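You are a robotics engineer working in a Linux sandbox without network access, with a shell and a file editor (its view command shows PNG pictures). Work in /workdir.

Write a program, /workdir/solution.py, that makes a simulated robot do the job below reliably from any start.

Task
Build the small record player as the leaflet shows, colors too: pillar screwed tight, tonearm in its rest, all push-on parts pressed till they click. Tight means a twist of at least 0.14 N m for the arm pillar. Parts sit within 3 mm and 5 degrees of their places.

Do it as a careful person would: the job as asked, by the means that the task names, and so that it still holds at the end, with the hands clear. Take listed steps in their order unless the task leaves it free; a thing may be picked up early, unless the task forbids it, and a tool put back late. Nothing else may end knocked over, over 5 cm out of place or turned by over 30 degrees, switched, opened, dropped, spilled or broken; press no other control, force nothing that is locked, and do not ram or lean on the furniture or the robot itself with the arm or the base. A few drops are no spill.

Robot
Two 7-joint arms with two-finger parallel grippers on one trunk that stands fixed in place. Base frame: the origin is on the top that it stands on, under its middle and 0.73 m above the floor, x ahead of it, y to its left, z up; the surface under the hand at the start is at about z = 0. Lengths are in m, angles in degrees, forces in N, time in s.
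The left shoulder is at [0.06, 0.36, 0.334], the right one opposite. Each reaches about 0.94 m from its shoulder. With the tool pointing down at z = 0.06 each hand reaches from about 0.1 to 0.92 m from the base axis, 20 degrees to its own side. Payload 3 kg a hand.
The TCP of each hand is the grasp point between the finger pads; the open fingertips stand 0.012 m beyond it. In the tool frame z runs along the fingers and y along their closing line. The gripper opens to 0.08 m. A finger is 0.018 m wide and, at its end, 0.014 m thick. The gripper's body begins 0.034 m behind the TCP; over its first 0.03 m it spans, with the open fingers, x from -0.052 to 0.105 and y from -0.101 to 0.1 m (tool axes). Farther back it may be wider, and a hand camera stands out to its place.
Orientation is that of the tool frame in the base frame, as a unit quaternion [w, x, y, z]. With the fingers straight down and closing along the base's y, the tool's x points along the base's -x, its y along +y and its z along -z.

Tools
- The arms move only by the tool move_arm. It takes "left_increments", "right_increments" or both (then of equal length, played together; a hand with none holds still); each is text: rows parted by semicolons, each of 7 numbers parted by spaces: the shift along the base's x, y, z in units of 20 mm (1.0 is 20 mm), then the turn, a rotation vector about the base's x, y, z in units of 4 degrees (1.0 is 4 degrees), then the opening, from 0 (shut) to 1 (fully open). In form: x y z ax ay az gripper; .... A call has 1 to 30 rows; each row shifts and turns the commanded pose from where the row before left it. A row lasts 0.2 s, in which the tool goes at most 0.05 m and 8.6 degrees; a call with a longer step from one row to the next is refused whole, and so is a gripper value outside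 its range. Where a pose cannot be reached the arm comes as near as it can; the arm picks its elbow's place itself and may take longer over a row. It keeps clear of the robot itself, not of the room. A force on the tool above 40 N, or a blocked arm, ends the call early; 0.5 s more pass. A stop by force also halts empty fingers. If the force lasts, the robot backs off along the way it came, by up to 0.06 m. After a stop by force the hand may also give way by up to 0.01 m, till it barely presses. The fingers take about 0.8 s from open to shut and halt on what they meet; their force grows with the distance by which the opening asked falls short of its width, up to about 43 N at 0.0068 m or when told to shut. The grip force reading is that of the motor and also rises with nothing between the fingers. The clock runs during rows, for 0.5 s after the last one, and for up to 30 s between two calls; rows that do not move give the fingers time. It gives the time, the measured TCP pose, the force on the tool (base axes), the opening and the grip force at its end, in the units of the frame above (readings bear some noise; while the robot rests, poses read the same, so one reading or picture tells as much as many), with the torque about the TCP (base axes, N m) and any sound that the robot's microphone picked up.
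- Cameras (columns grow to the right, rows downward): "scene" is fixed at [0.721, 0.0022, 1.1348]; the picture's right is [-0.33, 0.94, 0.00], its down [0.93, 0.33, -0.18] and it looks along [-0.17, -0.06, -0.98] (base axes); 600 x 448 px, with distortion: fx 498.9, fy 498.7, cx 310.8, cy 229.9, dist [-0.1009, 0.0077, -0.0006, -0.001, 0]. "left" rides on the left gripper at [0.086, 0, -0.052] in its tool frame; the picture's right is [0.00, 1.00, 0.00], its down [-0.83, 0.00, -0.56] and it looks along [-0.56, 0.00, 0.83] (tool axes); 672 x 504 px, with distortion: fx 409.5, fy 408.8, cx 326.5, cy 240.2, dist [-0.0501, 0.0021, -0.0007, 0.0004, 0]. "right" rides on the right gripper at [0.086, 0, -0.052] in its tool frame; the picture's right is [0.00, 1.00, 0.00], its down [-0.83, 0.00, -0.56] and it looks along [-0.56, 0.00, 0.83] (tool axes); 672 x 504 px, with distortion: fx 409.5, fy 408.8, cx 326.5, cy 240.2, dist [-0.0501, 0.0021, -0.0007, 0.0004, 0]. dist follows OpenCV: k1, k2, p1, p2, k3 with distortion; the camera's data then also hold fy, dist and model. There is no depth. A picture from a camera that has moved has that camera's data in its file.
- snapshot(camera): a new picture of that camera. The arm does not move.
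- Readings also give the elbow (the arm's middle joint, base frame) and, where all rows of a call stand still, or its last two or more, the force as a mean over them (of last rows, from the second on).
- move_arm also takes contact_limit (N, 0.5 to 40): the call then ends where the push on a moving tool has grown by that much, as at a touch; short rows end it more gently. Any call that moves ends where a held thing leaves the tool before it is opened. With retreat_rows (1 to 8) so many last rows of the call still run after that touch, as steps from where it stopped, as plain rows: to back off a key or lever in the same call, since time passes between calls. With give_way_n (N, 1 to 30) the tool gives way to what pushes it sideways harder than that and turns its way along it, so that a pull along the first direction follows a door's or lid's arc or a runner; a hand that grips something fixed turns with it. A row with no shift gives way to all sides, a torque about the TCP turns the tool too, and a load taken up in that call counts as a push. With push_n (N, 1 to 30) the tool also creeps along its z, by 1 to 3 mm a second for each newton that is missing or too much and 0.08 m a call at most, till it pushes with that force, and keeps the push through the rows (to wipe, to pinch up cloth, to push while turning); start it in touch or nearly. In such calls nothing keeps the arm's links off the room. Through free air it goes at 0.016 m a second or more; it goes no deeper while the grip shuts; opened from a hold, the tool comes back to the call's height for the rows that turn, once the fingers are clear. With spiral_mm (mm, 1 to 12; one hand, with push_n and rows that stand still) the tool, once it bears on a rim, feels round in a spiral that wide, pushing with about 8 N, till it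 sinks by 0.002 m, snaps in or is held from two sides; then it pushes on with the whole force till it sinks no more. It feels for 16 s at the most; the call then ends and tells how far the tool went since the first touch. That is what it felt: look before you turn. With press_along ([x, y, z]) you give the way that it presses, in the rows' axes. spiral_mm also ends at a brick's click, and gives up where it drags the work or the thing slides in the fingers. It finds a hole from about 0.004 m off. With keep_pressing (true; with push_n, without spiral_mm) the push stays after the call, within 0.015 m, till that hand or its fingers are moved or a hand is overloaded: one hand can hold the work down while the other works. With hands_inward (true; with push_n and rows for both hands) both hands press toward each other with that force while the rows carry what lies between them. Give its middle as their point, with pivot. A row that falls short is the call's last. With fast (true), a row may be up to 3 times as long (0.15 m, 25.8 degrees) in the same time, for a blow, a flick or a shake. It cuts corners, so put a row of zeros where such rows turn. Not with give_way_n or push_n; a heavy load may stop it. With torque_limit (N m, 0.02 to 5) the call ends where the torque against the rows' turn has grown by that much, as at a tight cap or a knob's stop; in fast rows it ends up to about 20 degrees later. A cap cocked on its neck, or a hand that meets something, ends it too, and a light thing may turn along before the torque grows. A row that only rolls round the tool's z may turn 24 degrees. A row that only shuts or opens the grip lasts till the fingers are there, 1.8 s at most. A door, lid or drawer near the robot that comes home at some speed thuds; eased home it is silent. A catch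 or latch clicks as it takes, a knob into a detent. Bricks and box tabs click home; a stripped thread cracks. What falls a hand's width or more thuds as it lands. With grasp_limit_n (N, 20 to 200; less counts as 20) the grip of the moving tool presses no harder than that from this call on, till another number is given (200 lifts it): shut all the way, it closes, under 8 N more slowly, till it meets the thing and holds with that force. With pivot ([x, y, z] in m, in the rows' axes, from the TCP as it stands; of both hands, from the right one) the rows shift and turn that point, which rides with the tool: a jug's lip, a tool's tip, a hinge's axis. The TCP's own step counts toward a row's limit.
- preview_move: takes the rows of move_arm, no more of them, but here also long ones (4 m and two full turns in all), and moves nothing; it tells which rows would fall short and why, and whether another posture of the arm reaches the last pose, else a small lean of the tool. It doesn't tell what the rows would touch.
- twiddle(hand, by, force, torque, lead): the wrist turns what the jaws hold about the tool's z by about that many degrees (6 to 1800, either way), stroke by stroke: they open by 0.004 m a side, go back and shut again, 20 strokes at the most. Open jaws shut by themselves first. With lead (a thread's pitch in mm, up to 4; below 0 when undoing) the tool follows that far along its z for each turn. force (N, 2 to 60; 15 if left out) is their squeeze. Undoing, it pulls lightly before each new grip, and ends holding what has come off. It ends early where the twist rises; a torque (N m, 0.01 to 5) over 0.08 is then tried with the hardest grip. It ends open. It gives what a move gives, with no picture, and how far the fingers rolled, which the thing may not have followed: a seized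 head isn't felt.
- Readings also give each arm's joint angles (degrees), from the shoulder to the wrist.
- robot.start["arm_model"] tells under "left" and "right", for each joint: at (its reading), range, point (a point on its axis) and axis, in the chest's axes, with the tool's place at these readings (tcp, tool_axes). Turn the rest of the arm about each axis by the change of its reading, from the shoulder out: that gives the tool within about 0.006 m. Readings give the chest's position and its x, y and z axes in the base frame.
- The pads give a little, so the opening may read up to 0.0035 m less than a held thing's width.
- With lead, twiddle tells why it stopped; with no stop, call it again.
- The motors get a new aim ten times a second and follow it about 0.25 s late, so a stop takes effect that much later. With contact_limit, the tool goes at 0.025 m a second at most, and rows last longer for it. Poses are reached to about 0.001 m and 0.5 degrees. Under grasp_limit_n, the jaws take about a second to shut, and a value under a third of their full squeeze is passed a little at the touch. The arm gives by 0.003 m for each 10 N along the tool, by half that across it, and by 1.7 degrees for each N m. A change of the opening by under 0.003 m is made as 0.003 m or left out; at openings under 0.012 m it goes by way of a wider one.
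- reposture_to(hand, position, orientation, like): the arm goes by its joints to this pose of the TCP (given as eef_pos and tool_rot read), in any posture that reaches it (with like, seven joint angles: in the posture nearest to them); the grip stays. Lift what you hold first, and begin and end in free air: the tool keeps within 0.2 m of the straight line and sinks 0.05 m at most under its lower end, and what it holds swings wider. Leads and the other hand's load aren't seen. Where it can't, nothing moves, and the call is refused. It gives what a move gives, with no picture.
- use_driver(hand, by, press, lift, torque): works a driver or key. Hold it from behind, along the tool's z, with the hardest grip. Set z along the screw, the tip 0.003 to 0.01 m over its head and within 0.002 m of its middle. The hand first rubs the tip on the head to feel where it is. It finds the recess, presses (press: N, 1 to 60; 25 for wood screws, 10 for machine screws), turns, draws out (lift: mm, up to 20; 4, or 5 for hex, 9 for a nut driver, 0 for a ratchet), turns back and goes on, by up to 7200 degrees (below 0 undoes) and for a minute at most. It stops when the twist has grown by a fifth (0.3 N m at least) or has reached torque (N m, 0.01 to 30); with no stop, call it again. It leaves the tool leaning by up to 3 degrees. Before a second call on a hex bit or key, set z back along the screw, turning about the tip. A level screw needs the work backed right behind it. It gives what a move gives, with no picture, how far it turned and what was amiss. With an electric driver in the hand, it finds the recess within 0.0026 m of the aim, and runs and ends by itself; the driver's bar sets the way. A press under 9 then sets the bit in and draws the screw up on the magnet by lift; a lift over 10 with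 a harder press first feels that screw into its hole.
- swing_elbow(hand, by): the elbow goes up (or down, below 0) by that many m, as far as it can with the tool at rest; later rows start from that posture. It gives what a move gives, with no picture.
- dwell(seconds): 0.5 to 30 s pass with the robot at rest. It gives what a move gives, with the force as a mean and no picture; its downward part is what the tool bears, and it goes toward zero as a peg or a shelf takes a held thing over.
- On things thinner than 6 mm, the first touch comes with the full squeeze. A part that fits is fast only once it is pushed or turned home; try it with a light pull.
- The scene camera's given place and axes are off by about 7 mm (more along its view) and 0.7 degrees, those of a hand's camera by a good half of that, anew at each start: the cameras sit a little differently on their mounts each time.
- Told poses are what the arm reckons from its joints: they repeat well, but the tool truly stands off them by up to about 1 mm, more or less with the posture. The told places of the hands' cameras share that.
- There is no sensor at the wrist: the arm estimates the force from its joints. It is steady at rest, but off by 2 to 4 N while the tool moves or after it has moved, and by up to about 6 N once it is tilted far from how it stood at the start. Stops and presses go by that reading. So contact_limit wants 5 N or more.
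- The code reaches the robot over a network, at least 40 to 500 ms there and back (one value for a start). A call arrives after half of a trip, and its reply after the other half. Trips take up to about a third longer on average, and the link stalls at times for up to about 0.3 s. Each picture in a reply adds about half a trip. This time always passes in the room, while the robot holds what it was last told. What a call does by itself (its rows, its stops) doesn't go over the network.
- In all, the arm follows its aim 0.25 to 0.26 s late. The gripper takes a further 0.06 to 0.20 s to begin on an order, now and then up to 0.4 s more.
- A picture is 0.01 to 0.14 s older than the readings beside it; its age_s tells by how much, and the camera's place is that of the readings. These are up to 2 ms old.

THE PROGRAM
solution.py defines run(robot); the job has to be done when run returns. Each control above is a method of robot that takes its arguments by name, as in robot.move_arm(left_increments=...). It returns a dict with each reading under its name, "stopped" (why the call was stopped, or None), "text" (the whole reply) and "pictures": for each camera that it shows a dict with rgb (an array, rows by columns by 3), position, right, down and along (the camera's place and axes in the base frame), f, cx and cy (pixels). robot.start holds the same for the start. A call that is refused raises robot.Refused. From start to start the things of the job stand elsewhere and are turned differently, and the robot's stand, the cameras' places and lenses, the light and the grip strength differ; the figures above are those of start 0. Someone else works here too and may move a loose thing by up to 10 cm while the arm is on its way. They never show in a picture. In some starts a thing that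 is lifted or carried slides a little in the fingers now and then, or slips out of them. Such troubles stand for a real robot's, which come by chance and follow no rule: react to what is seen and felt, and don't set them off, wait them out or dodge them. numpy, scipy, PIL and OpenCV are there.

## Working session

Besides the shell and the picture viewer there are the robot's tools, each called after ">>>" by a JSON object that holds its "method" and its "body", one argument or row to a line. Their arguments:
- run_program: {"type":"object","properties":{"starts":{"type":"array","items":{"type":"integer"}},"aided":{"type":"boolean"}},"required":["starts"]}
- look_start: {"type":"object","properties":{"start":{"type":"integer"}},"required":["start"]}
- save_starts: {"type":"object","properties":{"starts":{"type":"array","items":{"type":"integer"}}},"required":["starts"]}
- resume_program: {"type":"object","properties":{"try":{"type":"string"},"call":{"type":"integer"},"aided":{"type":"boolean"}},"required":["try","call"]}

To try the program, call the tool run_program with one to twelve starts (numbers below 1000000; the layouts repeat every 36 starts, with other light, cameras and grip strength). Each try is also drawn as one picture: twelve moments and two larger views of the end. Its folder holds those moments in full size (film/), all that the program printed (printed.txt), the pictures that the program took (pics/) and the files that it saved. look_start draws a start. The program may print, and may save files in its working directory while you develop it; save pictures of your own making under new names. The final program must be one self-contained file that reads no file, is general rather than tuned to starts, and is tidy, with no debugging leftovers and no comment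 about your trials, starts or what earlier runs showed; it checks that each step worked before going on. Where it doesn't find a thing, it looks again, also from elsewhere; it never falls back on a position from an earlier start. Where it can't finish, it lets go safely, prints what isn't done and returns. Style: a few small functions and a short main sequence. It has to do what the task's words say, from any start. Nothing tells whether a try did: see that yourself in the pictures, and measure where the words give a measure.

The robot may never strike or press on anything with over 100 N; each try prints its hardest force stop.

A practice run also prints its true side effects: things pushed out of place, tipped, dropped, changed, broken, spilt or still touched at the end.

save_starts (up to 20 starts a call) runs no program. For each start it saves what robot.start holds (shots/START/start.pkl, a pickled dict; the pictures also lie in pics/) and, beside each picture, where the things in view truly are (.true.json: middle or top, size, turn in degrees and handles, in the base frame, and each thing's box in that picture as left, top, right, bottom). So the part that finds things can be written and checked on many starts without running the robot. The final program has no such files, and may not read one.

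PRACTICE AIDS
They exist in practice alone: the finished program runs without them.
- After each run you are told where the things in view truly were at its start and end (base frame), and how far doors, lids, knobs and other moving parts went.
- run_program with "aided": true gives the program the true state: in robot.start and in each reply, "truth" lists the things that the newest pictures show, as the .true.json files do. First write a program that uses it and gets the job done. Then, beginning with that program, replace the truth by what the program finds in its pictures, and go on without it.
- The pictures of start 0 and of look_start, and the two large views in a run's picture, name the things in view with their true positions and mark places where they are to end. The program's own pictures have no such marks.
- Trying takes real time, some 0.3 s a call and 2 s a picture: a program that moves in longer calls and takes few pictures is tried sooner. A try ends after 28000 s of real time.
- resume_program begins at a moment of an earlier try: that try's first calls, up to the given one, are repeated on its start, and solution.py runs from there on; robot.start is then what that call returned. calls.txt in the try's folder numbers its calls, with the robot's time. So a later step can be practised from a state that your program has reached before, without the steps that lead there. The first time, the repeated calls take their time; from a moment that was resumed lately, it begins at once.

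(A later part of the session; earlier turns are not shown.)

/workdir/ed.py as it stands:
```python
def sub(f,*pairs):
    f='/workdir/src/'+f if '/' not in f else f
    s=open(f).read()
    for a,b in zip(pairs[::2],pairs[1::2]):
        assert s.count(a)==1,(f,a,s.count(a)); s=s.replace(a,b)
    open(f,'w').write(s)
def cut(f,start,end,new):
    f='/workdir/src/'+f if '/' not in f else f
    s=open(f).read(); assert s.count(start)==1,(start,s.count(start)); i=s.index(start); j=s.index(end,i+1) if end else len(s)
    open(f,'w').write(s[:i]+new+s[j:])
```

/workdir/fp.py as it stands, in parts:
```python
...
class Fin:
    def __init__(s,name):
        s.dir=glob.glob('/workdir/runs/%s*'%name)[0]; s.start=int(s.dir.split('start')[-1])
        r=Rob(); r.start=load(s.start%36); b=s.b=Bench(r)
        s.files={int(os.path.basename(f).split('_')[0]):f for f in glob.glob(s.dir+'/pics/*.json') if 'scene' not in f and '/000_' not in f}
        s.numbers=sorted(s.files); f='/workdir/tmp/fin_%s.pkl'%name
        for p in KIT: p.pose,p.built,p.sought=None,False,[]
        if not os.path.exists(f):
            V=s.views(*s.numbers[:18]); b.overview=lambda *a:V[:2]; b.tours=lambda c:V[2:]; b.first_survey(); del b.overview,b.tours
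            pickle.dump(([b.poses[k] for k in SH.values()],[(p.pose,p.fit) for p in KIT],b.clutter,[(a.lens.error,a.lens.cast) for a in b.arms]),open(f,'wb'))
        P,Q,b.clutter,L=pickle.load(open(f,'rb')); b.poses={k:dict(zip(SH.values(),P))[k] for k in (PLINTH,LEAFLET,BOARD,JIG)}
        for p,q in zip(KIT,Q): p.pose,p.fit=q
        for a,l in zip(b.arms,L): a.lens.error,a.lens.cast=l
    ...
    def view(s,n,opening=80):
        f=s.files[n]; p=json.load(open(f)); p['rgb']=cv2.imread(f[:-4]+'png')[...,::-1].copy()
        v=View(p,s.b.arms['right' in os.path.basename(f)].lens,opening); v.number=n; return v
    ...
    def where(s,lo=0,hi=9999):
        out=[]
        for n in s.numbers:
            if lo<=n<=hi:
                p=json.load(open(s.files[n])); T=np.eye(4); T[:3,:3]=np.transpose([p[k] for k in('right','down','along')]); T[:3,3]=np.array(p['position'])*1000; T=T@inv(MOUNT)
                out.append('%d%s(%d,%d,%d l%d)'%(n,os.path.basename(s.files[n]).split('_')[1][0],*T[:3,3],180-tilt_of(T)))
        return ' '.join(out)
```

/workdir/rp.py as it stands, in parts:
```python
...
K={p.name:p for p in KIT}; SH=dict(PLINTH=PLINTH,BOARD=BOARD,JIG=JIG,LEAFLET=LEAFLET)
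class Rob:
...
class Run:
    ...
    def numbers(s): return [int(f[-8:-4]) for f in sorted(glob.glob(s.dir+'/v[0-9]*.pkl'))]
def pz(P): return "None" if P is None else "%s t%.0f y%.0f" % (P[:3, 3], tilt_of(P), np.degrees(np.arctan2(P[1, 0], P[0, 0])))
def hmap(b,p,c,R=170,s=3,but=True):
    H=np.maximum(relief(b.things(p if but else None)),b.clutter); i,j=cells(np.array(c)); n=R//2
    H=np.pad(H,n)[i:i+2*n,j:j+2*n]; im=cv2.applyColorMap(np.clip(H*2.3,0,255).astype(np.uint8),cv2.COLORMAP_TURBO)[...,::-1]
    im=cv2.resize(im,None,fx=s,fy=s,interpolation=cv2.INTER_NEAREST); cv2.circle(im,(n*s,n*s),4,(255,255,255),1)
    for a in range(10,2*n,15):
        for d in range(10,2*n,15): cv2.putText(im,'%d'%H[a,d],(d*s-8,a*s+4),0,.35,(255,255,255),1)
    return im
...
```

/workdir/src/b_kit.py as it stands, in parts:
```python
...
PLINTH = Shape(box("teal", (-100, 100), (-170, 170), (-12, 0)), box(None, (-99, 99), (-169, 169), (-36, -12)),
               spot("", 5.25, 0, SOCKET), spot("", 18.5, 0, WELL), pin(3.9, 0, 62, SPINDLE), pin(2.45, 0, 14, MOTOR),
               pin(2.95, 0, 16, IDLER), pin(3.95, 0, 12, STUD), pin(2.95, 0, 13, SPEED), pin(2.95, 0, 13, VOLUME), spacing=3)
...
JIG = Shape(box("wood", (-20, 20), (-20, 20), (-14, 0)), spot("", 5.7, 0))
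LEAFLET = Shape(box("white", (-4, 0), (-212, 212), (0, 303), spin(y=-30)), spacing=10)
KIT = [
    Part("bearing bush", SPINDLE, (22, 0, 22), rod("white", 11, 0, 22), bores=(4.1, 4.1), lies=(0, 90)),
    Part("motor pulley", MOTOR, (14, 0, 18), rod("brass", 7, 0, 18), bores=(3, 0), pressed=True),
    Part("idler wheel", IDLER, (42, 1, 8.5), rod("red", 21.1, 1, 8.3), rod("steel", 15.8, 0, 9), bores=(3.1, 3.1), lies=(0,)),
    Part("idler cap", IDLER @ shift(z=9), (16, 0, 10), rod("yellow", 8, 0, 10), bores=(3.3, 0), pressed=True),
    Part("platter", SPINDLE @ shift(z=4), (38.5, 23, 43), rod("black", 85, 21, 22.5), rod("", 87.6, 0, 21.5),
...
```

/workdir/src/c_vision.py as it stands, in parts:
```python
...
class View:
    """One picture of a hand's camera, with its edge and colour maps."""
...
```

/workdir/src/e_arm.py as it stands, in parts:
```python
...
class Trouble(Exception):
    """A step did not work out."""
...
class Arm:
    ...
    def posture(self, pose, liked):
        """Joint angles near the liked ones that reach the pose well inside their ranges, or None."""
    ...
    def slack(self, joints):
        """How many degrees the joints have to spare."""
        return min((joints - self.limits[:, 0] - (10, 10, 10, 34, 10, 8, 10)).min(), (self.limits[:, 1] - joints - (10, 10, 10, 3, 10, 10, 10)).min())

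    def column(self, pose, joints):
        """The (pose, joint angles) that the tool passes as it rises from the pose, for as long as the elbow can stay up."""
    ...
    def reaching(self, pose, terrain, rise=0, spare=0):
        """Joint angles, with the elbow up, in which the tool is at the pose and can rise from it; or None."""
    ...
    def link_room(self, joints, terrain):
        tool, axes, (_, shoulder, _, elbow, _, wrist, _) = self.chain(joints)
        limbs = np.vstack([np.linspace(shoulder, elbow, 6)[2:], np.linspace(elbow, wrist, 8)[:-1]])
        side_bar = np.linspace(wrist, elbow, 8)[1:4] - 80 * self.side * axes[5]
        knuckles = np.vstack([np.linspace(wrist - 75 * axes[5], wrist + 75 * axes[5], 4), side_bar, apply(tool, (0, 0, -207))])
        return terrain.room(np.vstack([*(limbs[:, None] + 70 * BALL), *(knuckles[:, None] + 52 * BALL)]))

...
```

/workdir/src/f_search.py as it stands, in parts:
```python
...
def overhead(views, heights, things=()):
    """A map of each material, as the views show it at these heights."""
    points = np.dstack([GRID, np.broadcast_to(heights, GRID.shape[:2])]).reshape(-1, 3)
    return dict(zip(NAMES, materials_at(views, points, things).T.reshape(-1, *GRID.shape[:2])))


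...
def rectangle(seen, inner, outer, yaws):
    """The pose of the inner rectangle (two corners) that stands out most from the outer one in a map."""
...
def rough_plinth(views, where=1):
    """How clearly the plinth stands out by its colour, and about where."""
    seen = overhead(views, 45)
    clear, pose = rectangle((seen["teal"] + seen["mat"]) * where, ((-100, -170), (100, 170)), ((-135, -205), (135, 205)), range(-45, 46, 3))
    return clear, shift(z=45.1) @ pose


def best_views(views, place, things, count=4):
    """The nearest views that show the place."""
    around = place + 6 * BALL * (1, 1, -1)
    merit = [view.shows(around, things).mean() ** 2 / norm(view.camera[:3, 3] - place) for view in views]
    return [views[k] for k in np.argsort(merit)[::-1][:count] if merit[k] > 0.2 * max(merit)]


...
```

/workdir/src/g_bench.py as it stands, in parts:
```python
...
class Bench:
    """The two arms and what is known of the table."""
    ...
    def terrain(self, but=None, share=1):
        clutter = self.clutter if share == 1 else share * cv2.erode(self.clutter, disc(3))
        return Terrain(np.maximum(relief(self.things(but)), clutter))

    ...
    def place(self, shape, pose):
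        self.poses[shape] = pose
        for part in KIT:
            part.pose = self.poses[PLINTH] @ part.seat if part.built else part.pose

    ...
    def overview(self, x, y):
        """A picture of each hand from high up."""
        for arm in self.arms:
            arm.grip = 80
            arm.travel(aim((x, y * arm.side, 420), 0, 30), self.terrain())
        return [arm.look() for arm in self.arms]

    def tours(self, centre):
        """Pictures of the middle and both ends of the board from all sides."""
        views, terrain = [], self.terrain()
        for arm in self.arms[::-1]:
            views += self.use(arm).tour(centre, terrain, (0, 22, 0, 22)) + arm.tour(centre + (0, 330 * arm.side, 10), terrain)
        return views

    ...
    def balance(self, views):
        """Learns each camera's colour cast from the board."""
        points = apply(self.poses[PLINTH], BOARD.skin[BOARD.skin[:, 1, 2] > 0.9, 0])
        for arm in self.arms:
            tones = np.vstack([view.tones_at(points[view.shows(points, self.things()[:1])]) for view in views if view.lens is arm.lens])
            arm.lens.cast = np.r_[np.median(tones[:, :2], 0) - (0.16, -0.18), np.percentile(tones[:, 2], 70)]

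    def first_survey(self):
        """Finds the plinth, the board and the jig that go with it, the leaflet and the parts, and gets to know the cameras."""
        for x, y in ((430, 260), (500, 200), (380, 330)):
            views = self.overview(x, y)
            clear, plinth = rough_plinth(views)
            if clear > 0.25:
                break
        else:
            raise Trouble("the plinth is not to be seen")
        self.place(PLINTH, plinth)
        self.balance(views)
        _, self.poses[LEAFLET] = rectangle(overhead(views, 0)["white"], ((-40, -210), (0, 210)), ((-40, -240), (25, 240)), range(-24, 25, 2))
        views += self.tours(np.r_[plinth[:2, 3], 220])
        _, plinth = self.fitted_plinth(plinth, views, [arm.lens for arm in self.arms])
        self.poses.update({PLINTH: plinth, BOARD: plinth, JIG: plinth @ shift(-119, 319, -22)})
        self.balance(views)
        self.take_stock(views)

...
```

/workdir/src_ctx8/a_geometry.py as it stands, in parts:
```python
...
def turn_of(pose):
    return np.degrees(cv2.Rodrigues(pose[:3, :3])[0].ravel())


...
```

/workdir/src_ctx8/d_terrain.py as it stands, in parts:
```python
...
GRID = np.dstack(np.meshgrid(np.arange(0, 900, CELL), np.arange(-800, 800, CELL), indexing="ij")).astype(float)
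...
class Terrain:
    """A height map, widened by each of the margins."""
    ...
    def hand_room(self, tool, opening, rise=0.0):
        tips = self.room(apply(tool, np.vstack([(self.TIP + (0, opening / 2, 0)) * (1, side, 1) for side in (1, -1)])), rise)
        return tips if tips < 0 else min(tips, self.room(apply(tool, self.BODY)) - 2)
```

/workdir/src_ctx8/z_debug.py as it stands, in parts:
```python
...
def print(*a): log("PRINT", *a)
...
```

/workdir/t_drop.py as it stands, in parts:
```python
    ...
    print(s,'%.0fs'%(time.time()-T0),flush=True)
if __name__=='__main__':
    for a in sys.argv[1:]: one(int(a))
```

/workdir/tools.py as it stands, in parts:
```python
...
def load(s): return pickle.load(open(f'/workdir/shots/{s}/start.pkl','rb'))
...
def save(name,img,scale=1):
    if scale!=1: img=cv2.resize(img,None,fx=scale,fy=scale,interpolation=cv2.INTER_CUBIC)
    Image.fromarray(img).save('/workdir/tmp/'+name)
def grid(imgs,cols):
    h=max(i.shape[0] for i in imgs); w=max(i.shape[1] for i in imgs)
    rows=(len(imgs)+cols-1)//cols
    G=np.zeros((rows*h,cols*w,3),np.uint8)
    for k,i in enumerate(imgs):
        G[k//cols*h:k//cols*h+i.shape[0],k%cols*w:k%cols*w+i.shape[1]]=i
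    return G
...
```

View /workdir/tmp/a.png

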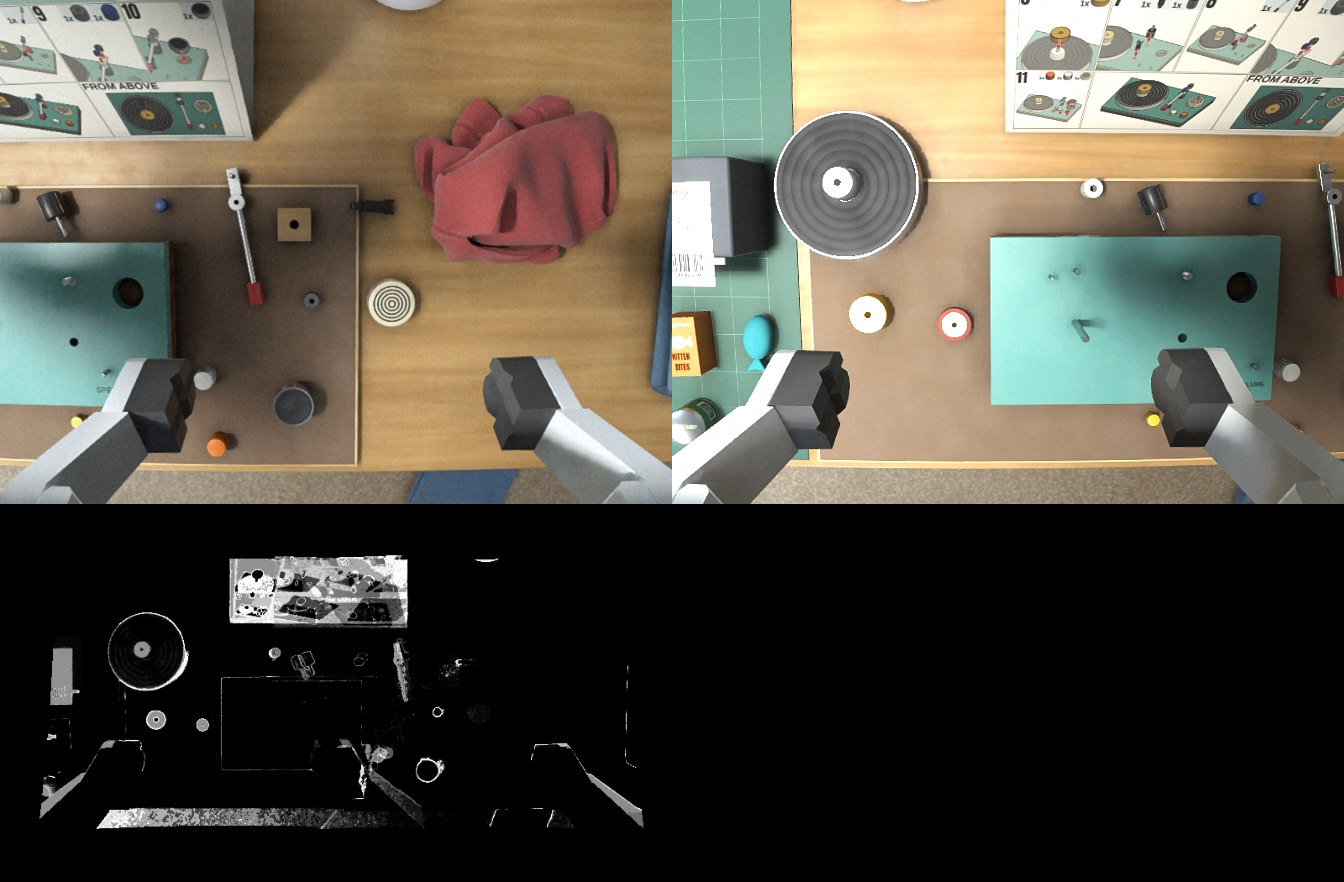

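```bash
cd /workdir; export OMP_NUM_THREADS=1 OPENBLAS_NUM_THREADS=1; nproc; free -g | head -2; cat > t_leaf.py <<'E'
from fp import *
from multiprocessing import Pool
def two(d):
    s=int(d.split('start')[-1]); r=Rob(); r.start=load(s%36); b=Bench(r)
    fs=sorted((int(os.path.basename(f).split('_')[0]),f) for f in glob.glob(d+'/pics/*.json') if 'scene' not in f and '/000_' not in f and 'true' not in f)[:2]
    V=[]
    for _,f in fs:
        p=json.load(open(f)); p['rgb']=cv2.imread(f[:-4]+'png')[...,::-1].copy(); V.append(View(p,b.arms['right' in os.path.basename(f)].lens,80))
    return b,V
def job(d):
    try:
        for p in KIT: p.pose=None
        b,V=two(d); clear,pl=rough_plinth(V); b.place(PLINTH,pl); b.balance(V); m=overhead(V,0)
    except Exception as e: return d+' '+repr(e)
    out='%s L%2d %.2f '%(d[5:],int(d.split('start')[-1])%36,clear)
    behind=GRID[...,0]<pl[0,3]-100
    for W in (m['white'],m['white']*behind,(m['white']+m['cream'])*behind):
        c,L=rectangle(W,((-40,-210),(0,210)),((-40,-240),(25,240)),range(-24,25,2)); out+='| %.2f %4d %4d %3d '%(c,*(L-pl)[:2,3],turn_of(L)[2].round())
    return out
if __name__=='__main__':
    ds=sorted(glob.glob('runs/01[3-9]_*')+glob.glob('runs/02*_*'),key=lambda d:int(d.split('start')[-1])%36)
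    with Pool(4) as P:
        for o in P.imap(job,ds): print(o,flush=True)
E
time python3 t_leaf.py
```

```text
1
               total        used        free      shared  buff/cache   available
Mem:               3           0           3           0           0           3
014_start72 L 0 0.84 | 0.41 -200   -8   0 | 0.41 -200   -8   0 | 0.92 -200  -12   0 
015_start108 L 0 0.94 | 0.48 -198  -10   0 | 0.48 -198  -10   0 | 0.94 -198  -10   0 
013_start0 L 0 0.91 | 0.53 -202   -8   0 | 0.53 -202   -8   0 | 1.03 -202   -8   0 
020_start288 L 0 0.91 | 0.44 -202  -10   0 | 0.44 -202  -10   0 | 0.99 -200  -10   0 
015_start109 L 1 0.86 | 0.40 -226   56   0 | 0.40 -226   56   0 | 0.86 -220   56   0 
014_start73 L 1 0.82 | 0.36 -224   58   0 | 0.36 -224   58   0 | 0.92 -224   58   0 
020_start289 L 1 0.87 | 0.51  258 -248   0 | 0.44 -220   58  -2 | 0.81 -218   56  -2 
014_start74 L 2 0.84 | 0.53 -206   24   4 | 0.53 -206   24   4 | 0.93 -206   22   4 
019_start254 L 2 0.87 | 0.47 -208   26   4 | 0.47 -208   26   4 | 0.85 -208   30   4 
015_start110 L 2 0.87 | 0.50 -210   28   4 | 0.50 -210   28   4 | 1.00 -210   28   4 
016_start147 L 3 0.89 | 0.42 -202  -80   4 | 0.42 -202  -80   4 | 0.85 -202  -82   4 
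018_start219 L 3 0.83 | 0.43 -206  -80   2 | 0.43 -206  -80   2 | 0.90 -204  -80   2 
019_start255 L 3 0.82 | 0.29 -200  -72   2 | 0.29 -200  -72   2 | 0.80 -198  -78   2 
014_start75 L 3 0.86 | 0.51 -204  -84   2 | 0.51 -204  -84   2 | 0.92 -202  -84   2 
015_start112 L 4 0.86 | 0.40 -216   -4  -2 | 0.40 -216   -4  -2 | 0.74 -216   -4  -2 
014_start76 L 4 0.52 | 0.46 -224   -4  -4 | 0.46 -224   -4  -4 | 0.93 -224   -6  -4 
020_start292 L 4 0.88 | 0.49 -224   -6  -4 | 0.49 -224   -6  -4 | 0.97 -222   -6  -4 
019_start257 L 5 0.81 | 0.33 -210  -88   0 | 0.33 -210  -88   0 | 0.77 -210  -96   0 
016_start149 L 5 0.78 | 0.42 -208  -78   0 | 0.42 -208  -78   0 | 0.78 -208  -76   0 
014_start77 L 5 0.71 | 0.32 -210  -76   0 | 0.32 -210  -76   0 | 0.76 -208  -92   0 
014_start78 L 6 0.79 | 0.36 -224   26   0 | 0.36 -224   26   0 | 0.85 -224   28   2 
016_start150 L 6 0.80 | 0.53 -224   30   2 | 0.53 -224   30   2 | 0.89 -224   30   2 
020_start294 L 6 0.80 | 0.54 -226   28   2 | 0.54 -226   28   2 | 0.82 -224   28   2 
014_start79 L 7 0.84 | 0.47 -216   38  -6 | 0.47 -216   38  -6 | 0.92 -214   40  -6 
016_start151 L 7 0.68 | 0.49 -218   36  -4 | 0.49 -218   36  -4 | 0.92 -216   34  -4 
013_start43 L 7 0.77 | 0.43 -218   44  -4 | 0.43 -218   44  -4 | 0.96 -218   44  -4 
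020_start295 L 7 0.81 | 0.46 -218   42  -6 | 0.46 -218   42  -6 | 0.89 -216   42  -6 
019_start260 L 8 0.88 | 0.50 -194   32   0 | 0.50 -194   32   0 | 0.86 -194   32   0 
014_start80 L 8 0.86 | 0.42 -194   32   0 | 0.42 -194   32   0 | 0.95 -194   32   0 
015_start116 L 8 0.84 | 0.44 -190   28   0 | 0.44 -190   28   0 | 0.74 -190   28   0 
014_start81 L 9 0.83 | 0.50 -226  -26   4 | 0.50 -226  -26   4 | 0.90 -228  -24   6 
015_start117 L 9 0.87 | 0.44 -228  -26   4 | 0.44 -228  -26   4 | 0.95 -230  -24   6 
020_start297 L 9 0.85 | 0.44 -224  -20   6 | 0.44 -224  -20   6 | 0.91 -224  -20   6 
014_start82 L10 0.76 | 0.51 -216  -28   0 | 0.51 -216  -28   0 | 0.95 -216  -28   0 
015_start118 L10 0.88 | 0.45 -214  -30   0 | 0.45 -214  -30   0 | 0.93 -214  -32   0 
020_start298 L10 0.88 | 0.42 -214  -28   0 | 0.42 -214  -28   0 | 0.85 -212  -36   0 
016_start155 L11 0.85 | 0.41 -220   18 -10 | 0.41 -220   18 -10 | 0.80 -218   18 -10 
014_start83 L11 0.82 | 0.54 -226   18 -10 | 0.54 -226   18 -10 | 0.92 -226   14 -10 
020_start299 L11 0.91 | 0.48 -222   18 -10 | 0.48 -222   18 -10 | 0.94 -222   16 -10 
016_start156 L12 0.89 | 0.49 -230   -8  -6 | 0.49 -230   -8  -6 | 0.89 -230   -8  -6 
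018_start228 L12 0.88 | 0.49 -234   -8  -8 | 0.49 -234   -8  -8 | 0.90 -234   -6  -6 
019_start264 L12 0.88 | 0.47 -236  -12  -8 | 0.47 -236  -12  -8 | 0.91 -234   -8  -8 
018_start229 L13 0.88 | 0.47 -212  -14  -2 | 0.47 -212  -14  -2 | 0.93 -212  -14  -2 
015_start121 L13 0.84 | 0.48 -210  -10  -4 | 0.48 -210  -10  -4 | 0.80 -210  -12  -4 
020_start301 L13 0.83 | 0.30 -208  -12  -2 | 0.30 -208  -12  -2 | 0.81 -208  -12  -2 
016_start158 L14 0.85 | 0.52 -230  -10   0 | 0.52 -230  -10   0 | 0.96 -228  -16   0 
020_start302 L14 0.89 | 0.52 -226   -8   0 | 0.52 -226   -8   0 | 0.91 -226   -8   0 
016_start159 L15 0.85 | 0.48 -202   46   4 | 0.48 -202   46   4 | 0.85 -202   46   4 
016_start160 L16 0.83 | 0.42 -202   16   4 | 0.42 -202   16   4 | 0.85 -200   16   4 
019_start269 L17 0.78 | 0.56 -214    0   0 | 0.56 -214    0   0 | 0.82 -214    0   0 
017_start197 L17 0.76 | 0.43 -214    6   0 | 0.43 -214    6   0 | 0.84 -214    6   0 
018_start233 L17 0.80 | 0.53 -214    2   0 | 0.53 -214    2   0 | 0.79 -214    2   0 
017_start198 L18 0.84 | 0.44 -202  -98   2 | 0.44 -202  -98   2 | 0.89 -202 -100   2 
019_start271 L19 0.86 | 0.39 -210  -36   0 | 0.39 -210  -36   0 | 0.88 -210  -38   0 
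017_start199 L19 0.83 | 0.25 -276  -40  -2 | 0.25 -276  -40  -2 | 0.77 -214  -38   0 
017_start200 L20 0.88 | 0.41 -222   -4   2 | 0.41 -222   -4   2 | 0.90 -220    0   2 
017_start201 L21 0.80 | 0.49 -194  -76  -2 | 0.49 -194  -76  -2 | 0.80 -194  -76  -2 
017_start202 L22 0.87 | 0.40 -202   18   2 | 0.40 -202   18   2 | 0.86 -200   18   2 
017_start203 L23 0.77 | 0.51 -206  -26   0 | 0.51 -206  -26   0 | 0.72 -208  -20   2 
015_start132 L24 0.75 | 0.55 -214   36   0 | 0.55 -214   36   0 | 0.80 -214   36   0 
017_start205 L25 0.87 | 0.30 -216   26   2 | 0.30 -216   26   2 | 0.87 -214   26   2 
015_start134 L26 0.86 | 0.49 -226   16  -2 | 0.49 -226   16  -2 | 0.97 -226   16  -2 
017_start207 L27 0.76 | 0.44 -208  118  -2 | 0.44 -208  118  -2 | 0.62 -208  124  -2 
017_start208 L28 0.91 | 0.45 -222    4   0 | 0.45 -222    4   0 | 0.95 -222    4   0 
019_start281 L29 0.84 | 0.44 -200  -64  -4 | 0.44 -200  -64  -4 | 0.90 -200  -66  -4 
016_start173 L29 0.82 | 0.40 -204  -62  -6 | 0.40 -204  -62  -6 | 0.86 -202  -62  -4 
015_start137 L29 0.89 | 0.48 -204  -60  -6 | 0.48 -204  -60  -6 | 0.88 -204  -62  -6 
018_start210 L30 0.83 | 0.49 -208  -26   6 | 0.49 -208  -26   6 | 0.86 -208  -26   6 
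018_start211 L31 0.77 | 0.33 -404 -252   0 | 0.33 -404 -252   0 | 0.68 -210 -162   4 
015_start140 L32 0.87 | 0.40 -224   22 -12 | 0.40 -224   22 -12 | 0.83 -222   18 -12 
019_start284 L32 0.86 | 0.40 -224   24 -10 | 0.40 -224   24 -10 | 0.90 -226   18 -10 
018_start248 L32 0.89 | 0.43 -224   22 -10 | 0.43 -224   22 -10 | 0.87 -222   22 -10 
018_start213 L33 0.73 | 0.45 -234  -20  12 | 0.45 -234  -20  12 | 0.93 -234  -18  12 
018_start214 L34 0.93 | 0.37 -204   66  -2 | 0.37 -204   66  -2 | 0.89 -204   64   0 
018_start215 L35 0.79 | 0.52 -226   90   6 | 0.52 -226   90   6 | 0.94 -226   90   6 
019_start287 L35 0.85 | 0.48 -224   94   6 | 0.48 -224   94   6 | 0.89 -224   94   6 
real	2m23.824s
user	4m39.635s
sys	0m1.311s
```

```bash
cd /workdir; export OMP_NUM_THREADS=1 OPENBLAS_NUM_THREADS=1; tail -12 runs/020_start289/calls.txt | cut -c1-330; python3 - <<'E'
from fp import *
r=Fin('020_start289'); print(r.where(r.numbers[-30]))
E
cat runs/020_start295/printed.txt | uniq -c
```

```text
328 862.8 s reposture_to
329 864.2 s reposture_to
330 865.8 s reposture_to
331 867.4 s reposture_to
332 868.9 s reposture_to
333 870.4 s reposture_to
334 871.9 s reposture_to
335 873.3 s reposture_to
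336 874.8 s reposture_to
337 876.3 s reposture_to
338 877.7 s reposture_to
339 879.1 s reposture_to
283l(429,259,420 l29) 284r(430,-260,419 l30) 287r(508,-99,219 l0) 290r(509,-99,263 l22) 294r(509,-100,219 l0) 296r(508,-99,264 l21) 298r(508,-428,250 l0) 300r(509,-429,249 l0) 302r(508,-429,230 l0) 305r(508,-429,249 l0) 311l(509,-99,219 l0) 314l(508,-99,264 l21) 316l(507,-99,219 l0) 318l(508,-99,263 l22) 320l(508,230,230 l0) 322l(508,230,230 l0) 325l(508,230,229 l0) 327l(507,230,229 l0) 331r(522,-643,138 l0) 333r(522,-644,98 l0) 335r(529,-648,97 l11) 337r(523,-643,98 l0) 342r(514,-446,96 l23) 344r(515,-446,96 l24) 349r(523,-449,77 l0) 353r(515,-447,96 l23) 358r(543,-618,151 l24) 362r(544,-618,151 l24) 366r(579,-638,59 l0) 371r(549,-620,109 l36)
      2 Trying again: the arm rest is not where it was
      2 Trying again: the fingers did not get the arm rest
      1 Trying again: the arm rest has moved
     12 Trying again: the fingers did not get the arm rest
      1 Trying again: the arm rest is not where it was
      1 Stopped: the arm rest could not be built in
      1 Not done: arm rest, arm pillar, tonearm, counterweight, pivot cap, speaker, orange knob, white knob, grille
```

```bash
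cd /workdir; cp -r src src_ctx9
grep -n "reposture_to" runs/020_start289/calls.txt | wc -l; awk '{print $1,$2,$4}' runs/020_start289/calls.txt | tail -90 | tr '\n' ';'; head -5 runs/020_start289/calls.txt; cat ed.py
```

```text
141
250 644.1 snapshot;251 645.5 move_arm;252 648.9 reposture_to;253 650.9 move_arm;254 651.3 snapshot;255 654.8 reposture_to;256 655.2 snapshot;257 658.5 reposture_to;258 659.0 snapshot;259 663.3 reposture_to;260 663.8 snapshot;261 667.3 reposture_to;262 667.8 snapshot;263 669.2 move_arm;264 672.5 reposture_to;265 673.0 snapshot;266 677.6 reposture_to;267 681.3 reposture_to;268 684.2 reposture_to;269 686.5 move_arm;270 687.0 snapshot;271 688.5 move_arm;272 692.1 reposture_to;273 692.6 snapshot;274 695.7 reposture_to;275 696.2 snapshot;276 699.4 reposture_to;277 699.8 snapshot;278 707.3 reposture_to;279 707.8 snapshot;280 711.3 reposture_to;281 711.9 snapshot;282 715.4 reposture_to;283 715.8 snapshot;284 719.4 reposture_to;285 719.8 snapshot;286 754.3 reposture_to;287 758.7 reposture_to;288 759.1 snapshot;289 762.7 reposture_to;290 763.2 snapshot;291 766.8 reposture_to;292 767.3 snapshot;293 770.9 reposture_to;294 771.3 snapshot;295 778.7 move_arm;296 780.8 move_arm;297 782.8 reposture_to;298 785.3 move_arm;299 785.8 snapshot;300 789.2 reposture_to;301 789.7 snapshot;302 792.4 move_arm;303 795.6 reposture_to;304 798.3 move_arm;305 798.8 snapshot;306 801.8 move_arm;307 805.0 reposture_to;308 807.6 move_arm;309 808.1 snapshot;310 820.9 move_arm;311 823.0 move_arm;312 824.8 reposture_to;313 827.0 move_arm;314 827.5 snapshot;315 829.8 move_arm;316 833.1 reposture_to;317 835.2 move_arm;318 835.6 snapshot;319 839.0 reposture_to;320 840.6 move_arm;321 841.1 snapshot;322 845.0 move_arm;323 848.1 reposture_to;324 851.1 reposture_to;325 853.2 move_arm;326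 853.7 snapshot;327 861.2 reposture_to;328 862.8 reposture_to;329 864.2 reposture_to;330 865.8 reposture_to;331 867.4 reposture_to;332 868.9 reposture_to;333 870.4 reposture_to;334 871.9 reposture_to;335 873.3 reposture_to;336 874.8 reposture_to;337 876.3 reposture_to;338 877.7 reposture_to;339 879.1 reposture_to;1 1.9 s reposture_to
2 4.3 s reposture_to
3 4.8 s snapshot
4 5.4 s snapshot
5 10.8 s reposture_to
def sub(f,*pairs):
    f='/workdir/src/'+f if '/' not in f else f
    s=open(f).read()
    for a,b in zip(pairs[::2],pairs[1::2]):
        assert s.count(a)==1,(f,a,s.count(a)); s=s.replace(a,b)
    open(f,'w').write(s)
def cut(f,start,end,new):
    f='/workdir/src/'+f if '/' not in f else f
    s=open(f).read(); assert s.count(start)==1,(start,s.count(start)); i=s.index(start); j=s.index(end,i+1) if end else len(s)
    open(f,'w').write(s[:i]+new+s[j:])
```

```bash
cd /workdir; export OMP_NUM_THREADS=1 OPENBLAS_NUM_THREADS=1; cat > t1.py <<'E'
from fp import *
r=Fin('020_start289'); b=r.b; a=b.arms[1]; K['motor pulley'].pose=None
v=r.view(371); T=b.terrain(); print(v.tool)
flat=Terrain(np.zeros(GRID.shape[:2],np.float32))
j=a.reaching(v.tool,flat,20,2); print(j)
for P,q in a.column(v.tool,j): print(P[:3,3],q,T.hand_room(P,80,1),a.link_room(q,T),a.slack(q))
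save('a.png',hmap(b,None,v.tool[:3,3],300,3))
E
rm -f tmp/*.png; python3 t1.py
```

```text
[[   0.72   -0.47    0.52  549.09]
 [  -0.37   -0.88   -0.28 -620.97]
 [   0.59    0.01   -0.81  109.17]
 [   0.      0.      0.      1.  ]]
None
```

```bash
cd /workdir; export OMP_NUM_THREADS=1 OPENBLAS_NUM_THREADS=1; cat > t1.py <<'E'
from fp import *
r=Fin('020_start289'); b=r.b; a=b.arms[1]; K['motor pulley'].pose=None
v=r.view(371); T=b.terrain(); print(a.limits.T)
flat=Terrain(np.zeros(GRID.shape[:2],np.float32))
heading = a.heading(v.tool[:3, 3]) * a.axes[0, 2]
for wrist in (0,110,-110):
  j=a.posture(v.tool, np.array([heading, 20, 0, 110, wrist, 45, a.limits[6].mean() - wrist])); print(wrist,j)
  for P,q in a.column(v.tool,j): print(P[:3,3],q,T.hand_room(P,80,1),a.link_room(q,T),a.slack(q))
save('a.png',hmap(b,None,v.tool[:3,3],300,3))
E
rm -f tmp/*.png; python3 t1.py
```

```text
[[-164.  -99. -164.    6. -164.  -33. -209.]
 [ 164.   99.  164.  174.  164.  179.  119.]]
0 None
110 [ -9.98  25.16 -13.   120.75 152.01   1.32  35.87]
[ 549.09 -620.97  109.17] [ -9.98  25.16 -13.   120.75 152.01   1.32  35.87] 12 24 1.9908689721289363
[ 549.09 -620.97  129.17] [-10.85  22.58 -11.51 121.25 148.52  -0.9   38.95] 12 24 5.479321792064894
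[ 549.09 -620.97  149.17] [-12.46  20.01  -8.98 121.88 143.41  -3.18  43.72] 12 24 10.590166159046419
[ 549.09 -620.97  169.17] [-15.14  17.38  -4.9  123.04 135.39  -5.46  51.6 ] 12 24 18.61083853438012
[ 549.09 -620.97  189.17] [-19.    14.39   1.21 126.31 119.15  -7.38  68.36] 12 24 17.62057682127259
-110 [ -44.5    24.99   11.51  120.67 -152.43    1.25  -35.65]
[ 549.09 -620.97  109.17] [ -44.5    24.99   11.51  120.67 -152.43    1.25  -35.65] 12 24 1.568186941405287
[ 549.09 -620.97  129.17] [ -43.61   22.43    9.97  121.17 -148.89   -0.96  -38.85] 12 24 5.105063658957647
[ 549.09 -620.97  149.17] [ -41.95   19.89    7.37  121.8  -143.73   -3.24  -43.73] 12 24 10.267033681250439
[ 549.09 -620.97  169.17] [ -39.16   17.29    3.15  122.95 -135.65   -5.51  -51.72] 12 24 18.345579059693108
[ 549.09 -620.97  189.17] [ -35.47   14.31   -2.87  126.38 -118.78   -7.33  -69.28] 12 24 17.672983076144483
```

```bash
cd /workdir; export OMP_NUM_THREADS=1 OPENBLAS_NUM_THREADS=1; python3 - <<'E'
from ed import *
cut('g_bench.py','    def first_survey','        views += self.tours(np.r_[plinth','''    def first_survey(self):
        """Finds the plinth, the board and the jig that go with it, the leaflet and the parts, and gets to know the cameras."""
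        for x, y in ((430, 260), (500, 200), (380, 330)):
            views = self.overview(x, y)
            clear, plinth = rough_plinth(views)
            if clear > 0.25:
                self.place(PLINTH, plinth)
                self.balance(views)
                clear, self.poses[LEAFLET] = rough_leaflet(views, plinth)
            if clear > 0.4:
                break
        else:
            raise Trouble("the plinth or the leaflet is not to be seen")
''')
sub('f_search.py','def best_views(','''def rough_leaflet(views, plinth):
    """How clearly the foot of the leaflet stands out behind the plinth, and about where."""
    seen = overhead(views, 0)
    paper = (seen["white"] + seen["cream"]) * (GRID[..., 0] < plinth[0, 3] - 100)
    return rectangle(paper, ((-40, -210), (0, 210)), ((-40, -240), (25, 240)), range(-24, 25, 2))


def best_views(''')
E
cat > t1.py <<'E'
from fp import *
r=Fin('020_start295'); b=r.b
for q in KIT: print(q.name,'%.2f'%q.fit,pz(q.pose))
print(pz(b.poses[LEAFLET]),pz(b.poses[JIG]))
print(r.where(r.numbers[60]))
E
python3 t1.py
```

```text
bearing bush 1.50 [365.66 -55.58   9.01] t0 y1
motor pulley 1.17 [ 569.81 -367.58   15.71] t90 y2
idler wheel 1.53 [ 657.71 -289.68    8.4 ] t0 y0
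idler cap 1.27 [ 651.21 -123.75    8.81] t0 y0
platter 1.63 [ 438.31 -296.37    8.65] t0 y-0
record weight 1.49 [ 645.22 -384.73    8.36] t0 y4
arm rest 1.07 [400.11 374.55  16.49] t91 y155
arm pillar 1.17 [693.51 140.81  22.13] t90 y61
tonearm 1.37 [403.23 222.34   8.33] t0 y-0
counterweight 1.19 [693.66 307.11   8.31] t0 y-2
pivot cap 1.40 [665.47 185.77   7.37] t0 y3
speaker 1.45 [548.64 480.21  -1.17] t0 y3
orange knob 1.49 [602.67 261.05   8.29] t0 y-1
white knob 1.44 [644.25  83.93   8.83] t0 y2
grille 1.37 [696.76 383.43   7.7 ] t0 y-2
[300.  40.   0.] t0 y-6 [396.71 319.11  22.6 ] t0 y-0
212r(452,-71,99 l0) 214r(452,-71,99 l0) 218r(650,-123,83 l0) 221r(650,-123,83 l0) 223r(651,-123,84 l0) 225r(651,-123,83 l0) 229r(650,-123,59 l0) 233r(650,-123,24 l0) 237r(452,-72,88 l0) 247r(453,-71,108 l0) 249r(453,-70,108 l0) 253r(453,-70,109 l0) 255r(453,-71,109 l0) 266r(453,-71,110 l0) 268r(453,-71,110 l0) 273r(452,-70,111 l0) 275r(453,-71,111 l0) 277r(437,-296,97 l0) 279r(438,-296,97 l0) 281r(438,-296,97 l0) 283r(438,-296,97 l0) 287r(437,-296,80 l0) 291r(437,-297,44 l0) 295r(515,-72,110 l0) 303r(514,-71,137 l0) 306r(514,-71,138 l0) 308r(515,-71,137 l0) 310r(514,-71,138 l0) 312r(644,-383,111 l0) 315r(644,-385,70 l0) 318r(644,-385,111 l0) 321r(644,-385,72 l0) 326r(644,-383,58 l0) 329r(644,-384,23 l0) 333r(514,-71,134 l0) 340r(514,-71,155 l0) 343r(515,-70,155 l0) 345r(515,-71,156 l0) 347r(515,-71,155 l0) 351l(415,398,108 l0) 353l(415,398,89 l0) 355l(415,398,109 l0) 358l(415,398,69 l0) 363l(412,388,68 l8) 366l(411,389,24 l8) 370l(584,44,73 l0) 378l(594,46,105 l0) 381l(594,45,105 l0) 383l(594,45,105 l0) 385l(594,45,105 l0) 389l(601,44,96 l42) 392l(602,45,60 l42) 397l(404,315,70 l48) 404l(396,320,111 l0) 406l(396,320,111 l0) 408l(396,320,111 l0) 410l(396,320,111 l0) 414l(429,260,420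 l29) 415r(429,-259,419 l29) 418r(492,-14,219 l0) 420r(493,-15,263 l21) 422r(493,-14,220 l0) 424r(493,-14,264 l21) 426r(493,-343,230 l0) 428r(493,-343,230 l0) 430r(493,-344,230 l0) 432r(493,-343,229 l0) 437l(493,-14,219 l0) 439l(493,-14,263 l21) 441l(493,-13,220 l0) 443l(493,-13,263 l22) 445l(493,316,230 l0) 447l(493,315,229 l0) 449l(493,316,229 l0) 451l(494,315,229 l0) 454l(678,138,91 l0) 456l(679,138,90 l0) 458l(678,138,90 l0) 460l(679,138,90 l0) 464l(430,259,420 l30) 465r(429,-261,419 l29) 468r(556,23,220 l0) 470r(555,23,264 l21) 473r(556,23,220 l0) 475r(555,23,264 l21) 477r(556,-305,229 l0) 479r(556,-305,229 l0) 481r(556,-305,229 l0) 483r(556,-305,229 l0) 487l(556,24,220 l0) 489l(556,24,264 l21) 491l(556,23,220 l0) 493l(556,23,264 l22) 495l(556,354,230 l0) 497l(556,353,230 l0) 500l(556,354,229 l0) 502l(557,353,229 l0) 506r(507,-152,134 l0) 508r(508,-153,154 l0) 511r(507,-152,134 l0) 513r(507,-152,154 l0) 520l(509,-146,132 l31) 529r(496,-140,132 l0) 532r(497,-140,152 l0) 534r(497,-140,132 l0) 538r(497,-141,152 l0) 545l(498,-141,130 l36) 555r(488,-136,152 l0) 558r(489,-136,131 l0) 560r(488,-136,151 l0) 564r(488,-136,132 l0) 568r(489,-138,123 l53) 573l(430,260,420 l30) 574r(429,-260,419 l30) 577r(547,-33,220 l0) 579r(547,-33,264 l22) 581r(547,-33,220 l0) 583r(546,-33,264 l22) 585r(548,-362,229 l0) 587r(547,-363,229 l0) 589r(547,-363,229 l0) 591r(547,-362,229 l0) 596l(548,-32,220 l0) 598l(548,-32,264 l21) 600l(548,-32,220 l0) 602l(548,-32,264 l22) 604l(548,297,230 l0) 606l(547,297,229 l0) 608l(548,297,229 l0) 610l(548,298,230 l0) 615r(488,-19,131 l0) 617r(489,-20,152 l0) 619r(489,-20,131 l0) 621r(489,-20,152 l0) 628l(482,-23,125 l48) 637r(486,-21,132 l0) 639r(486,-21,152 l0) 641r(486,-20,132 l0) 643r(486,-21,152 l0) 651l(480,-23,130 l54) 660r(492,-18,135 l0) 662r(493,-19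,155 l0) 664r(493,-18,135 l0) 666r(493,-18,155 l0) 673l(491,-19,126 l54) 683l(430,260,419 l29) 684r(429,-259,419 l30) 687r(526,24,220 l0) 689r(526,24,263 l22) 691r(526,24,219 l0) 693r(525,24,264 l22) 695r(526,-304,230 l0) 697r(526,-306,229 l0) 699r(525,-305,229 l0) 701r(525,-305,230 l0) 705l(527,24,219 l0) 707l(526,24,264 l21) 709l(526,24,220 l0) 711l(527,24,264 l22) 713l(526,355,229 l0) 715l(526,354,230 l0) 717l(526,354,229 l0) 719l(527,354,229 l0) 724r(554,-48,151 l0) 726r(554,-48,130 l0) 728r(554,-48,151 l0) 730r(554,-48,131 l0) 737l(566,-49,124 l36) 747r(560,-41,151 l0) 749r(561,-41,131 l0) 751r(561,-41,151 l0) 753r(561,-41,131 l0) 757r(572,-52,130 l37) 766r(564,-43,132 l0) 768r(564,-43,152 l0) 770r(564,-43,132 l0) 772r(564,-43,151 l0) 779l(571,-55,123 l30) 787l(430,260,419 l29) 788r(429,-259,419 l30) 791r(530,-5,219 l0) 793r(530,-5,264 l22) 795r(530,-4,220 l0) 797r(530,-5,264 l22) 799r(530,-335,230 l0) 801r(530,-335,229 l0) 803r(530,-335,229 l0) 806r(530,-335,229 l0) 810l(530,-5,219 l0) 812l(530,-5,263 l21) 814l(530,-5,219 l0) 816l(530,-5,263 l22) 818l(530,325,229 l0) 820l(530,324,229 l0) 822l(530,324,229 l0) 824l(530,324,229 l0) 828r(561,-109,137 l0) 830r(561,-109,157 l0) 832r(561,-109,137 l0) 835r(561,-109,157 l0) 839r(543,-121,126 l28) 846r(550,-115,137 l0) 848r(550,-116,156 l0) 850r(550,-115,136 l0) 852r(550,-115,157 l0) 859l(531,-129,133 l36) 869r(542,-121,136 l0) 871r(542,-122,156 l0) 873r(542,-121,135 l0) 875r(542,-122,156 l0) 883l(534,-125,125 l23) 891l(430,260,419 l30) 892r(429,-260,420 l30) 895r(499,38,220 l0) 897r(498,38,264 l22) 899r(499,39,219 l0) 901r(499,39,264 l21) 903r(499,-289,230 l0) 905r(499,-291,229 l0) 907r(498,-291,230 l0) 909r(499,-291,230 l0) 913l(500,39,220 l0) 915l(499,39,264 l21) 917l(500,39,220 l0) 919l(499,39,263 l21) 921l(499,369,230 l0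) 923l(499,369,230 l0) 925l(499,369,230 l0) 927l(500,369,230 l0) 932r(556,-33,151 l0) 934r(556,-34,131 l0) 936r(556,-34,151 l0) 938r(555,-34,131 l0) 945l(568,-42,131 l35) 954r(556,-33,152 l0) 956r(557,-33,133 l0) 958r(557,-33,152 l0) 960r(557,-32,133 l0) 967l(562,-37,125 l29) 976r(556,-33,152 l0) 979r(557,-33,131 l0) 981r(557,-33,152 l0) 983r(557,-34,132 l0) 990l(568,-41,131 l36) 998l(429,260,420 l29) 999r(429,-259,420 l30) 1002r(550,20,219 l0) 1004r(551,20,263 l21) 1006r(551,20,220 l0) 1008r(551,20,264 l21) 1010r(550,-310,230 l0) 1012r(550,-309,229 l0) 1014r(551,-309,230 l0) 1016r(550,-308,229 l0) 1020l(551,20,220 l0) 1022l(551,20,264 l21) 1024l(551,20,220 l0) 1026l(552,21,263 l22) 1028l(551,350,229 l0) 1030l(551,350,230 l0) 1032l(552,350,229 l0) 1035l(551,350,230 l0) 1037l(548,458,125 l0) 1039l(549,458,125 l0) 1041l(549,458,124 l0) 1043l(549,458,125 l0)
```

```bash
cd /workdir; export OMP_NUM_THREADS=1 OPENBLAS_NUM_THREADS=1; cat > t1.py <<'E'
from fp import *
r=Fin('020_start295'); b=r.b
V=r.views(385,389,392,397,404,408)
save('a.png',grid([v.picture['rgb'] for v in V],3),.75)
E
rm -f tmp/*.png; python3 t1.py; awk '$1>=318 && $1<=372 {print $1,$2,$4}' runs/020_start295/calls.txt | tr '\n' ';'
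```

```text
318 583.8 snapshot;319 600.4 move_arm;320 601.9 reposture_to;321 603.1 move_arm;322 603.3 snapshot;323 606.8 move_arm;324 608.0 move_arm;325 608.2 snapshot;326 610.0 move_arm;327 612.9 reposture_to;328 614.9 move_arm;329 615.1 snapshot;330 616.2 move_arm;331 618.0 move_arm;332 619.1 move_arm;333 620.6 move_arm;334 622.0 move_arm;335 627.8 reposture_to;336 629.0 move_arm;337 629.1 snapshot;338 632.2 reposture_to;339 632.4 snapshot;340 635.4 reposture_to;341 635.6 snapshot;342 638.6 reposture_to;343 638.8 snapshot;344 646.3 move_arm;345 652.9 reposture_to;346 654.1 move_arm;347 654.4 snapshot;348 657.3 move_arm;349 658.6 move_arm;350 658.7 snapshot;351 660.2 move_arm;352 665.6 reposture_to;353 667.1 move_arm;354 667.2 snapshot;355 668.4 move_arm;356 671.2 move_arm;357 672.8 move_arm;358 674.2 move_arm;359 675.6 move_arm;360 680.5 reposture_to;361 680.7 snapshot;362 683.8 reposture_to;363 683.9 snapshot;364 687.0 reposture_to;365 687.1 snapshot;366 690.2 reposture_to;367 690.3 snapshot;368 700.9 reposture_to;369 703.5 reposture_to;370 703.7 snapshot;371 703.9 snapshot;372 706.6 reposture_to;
```

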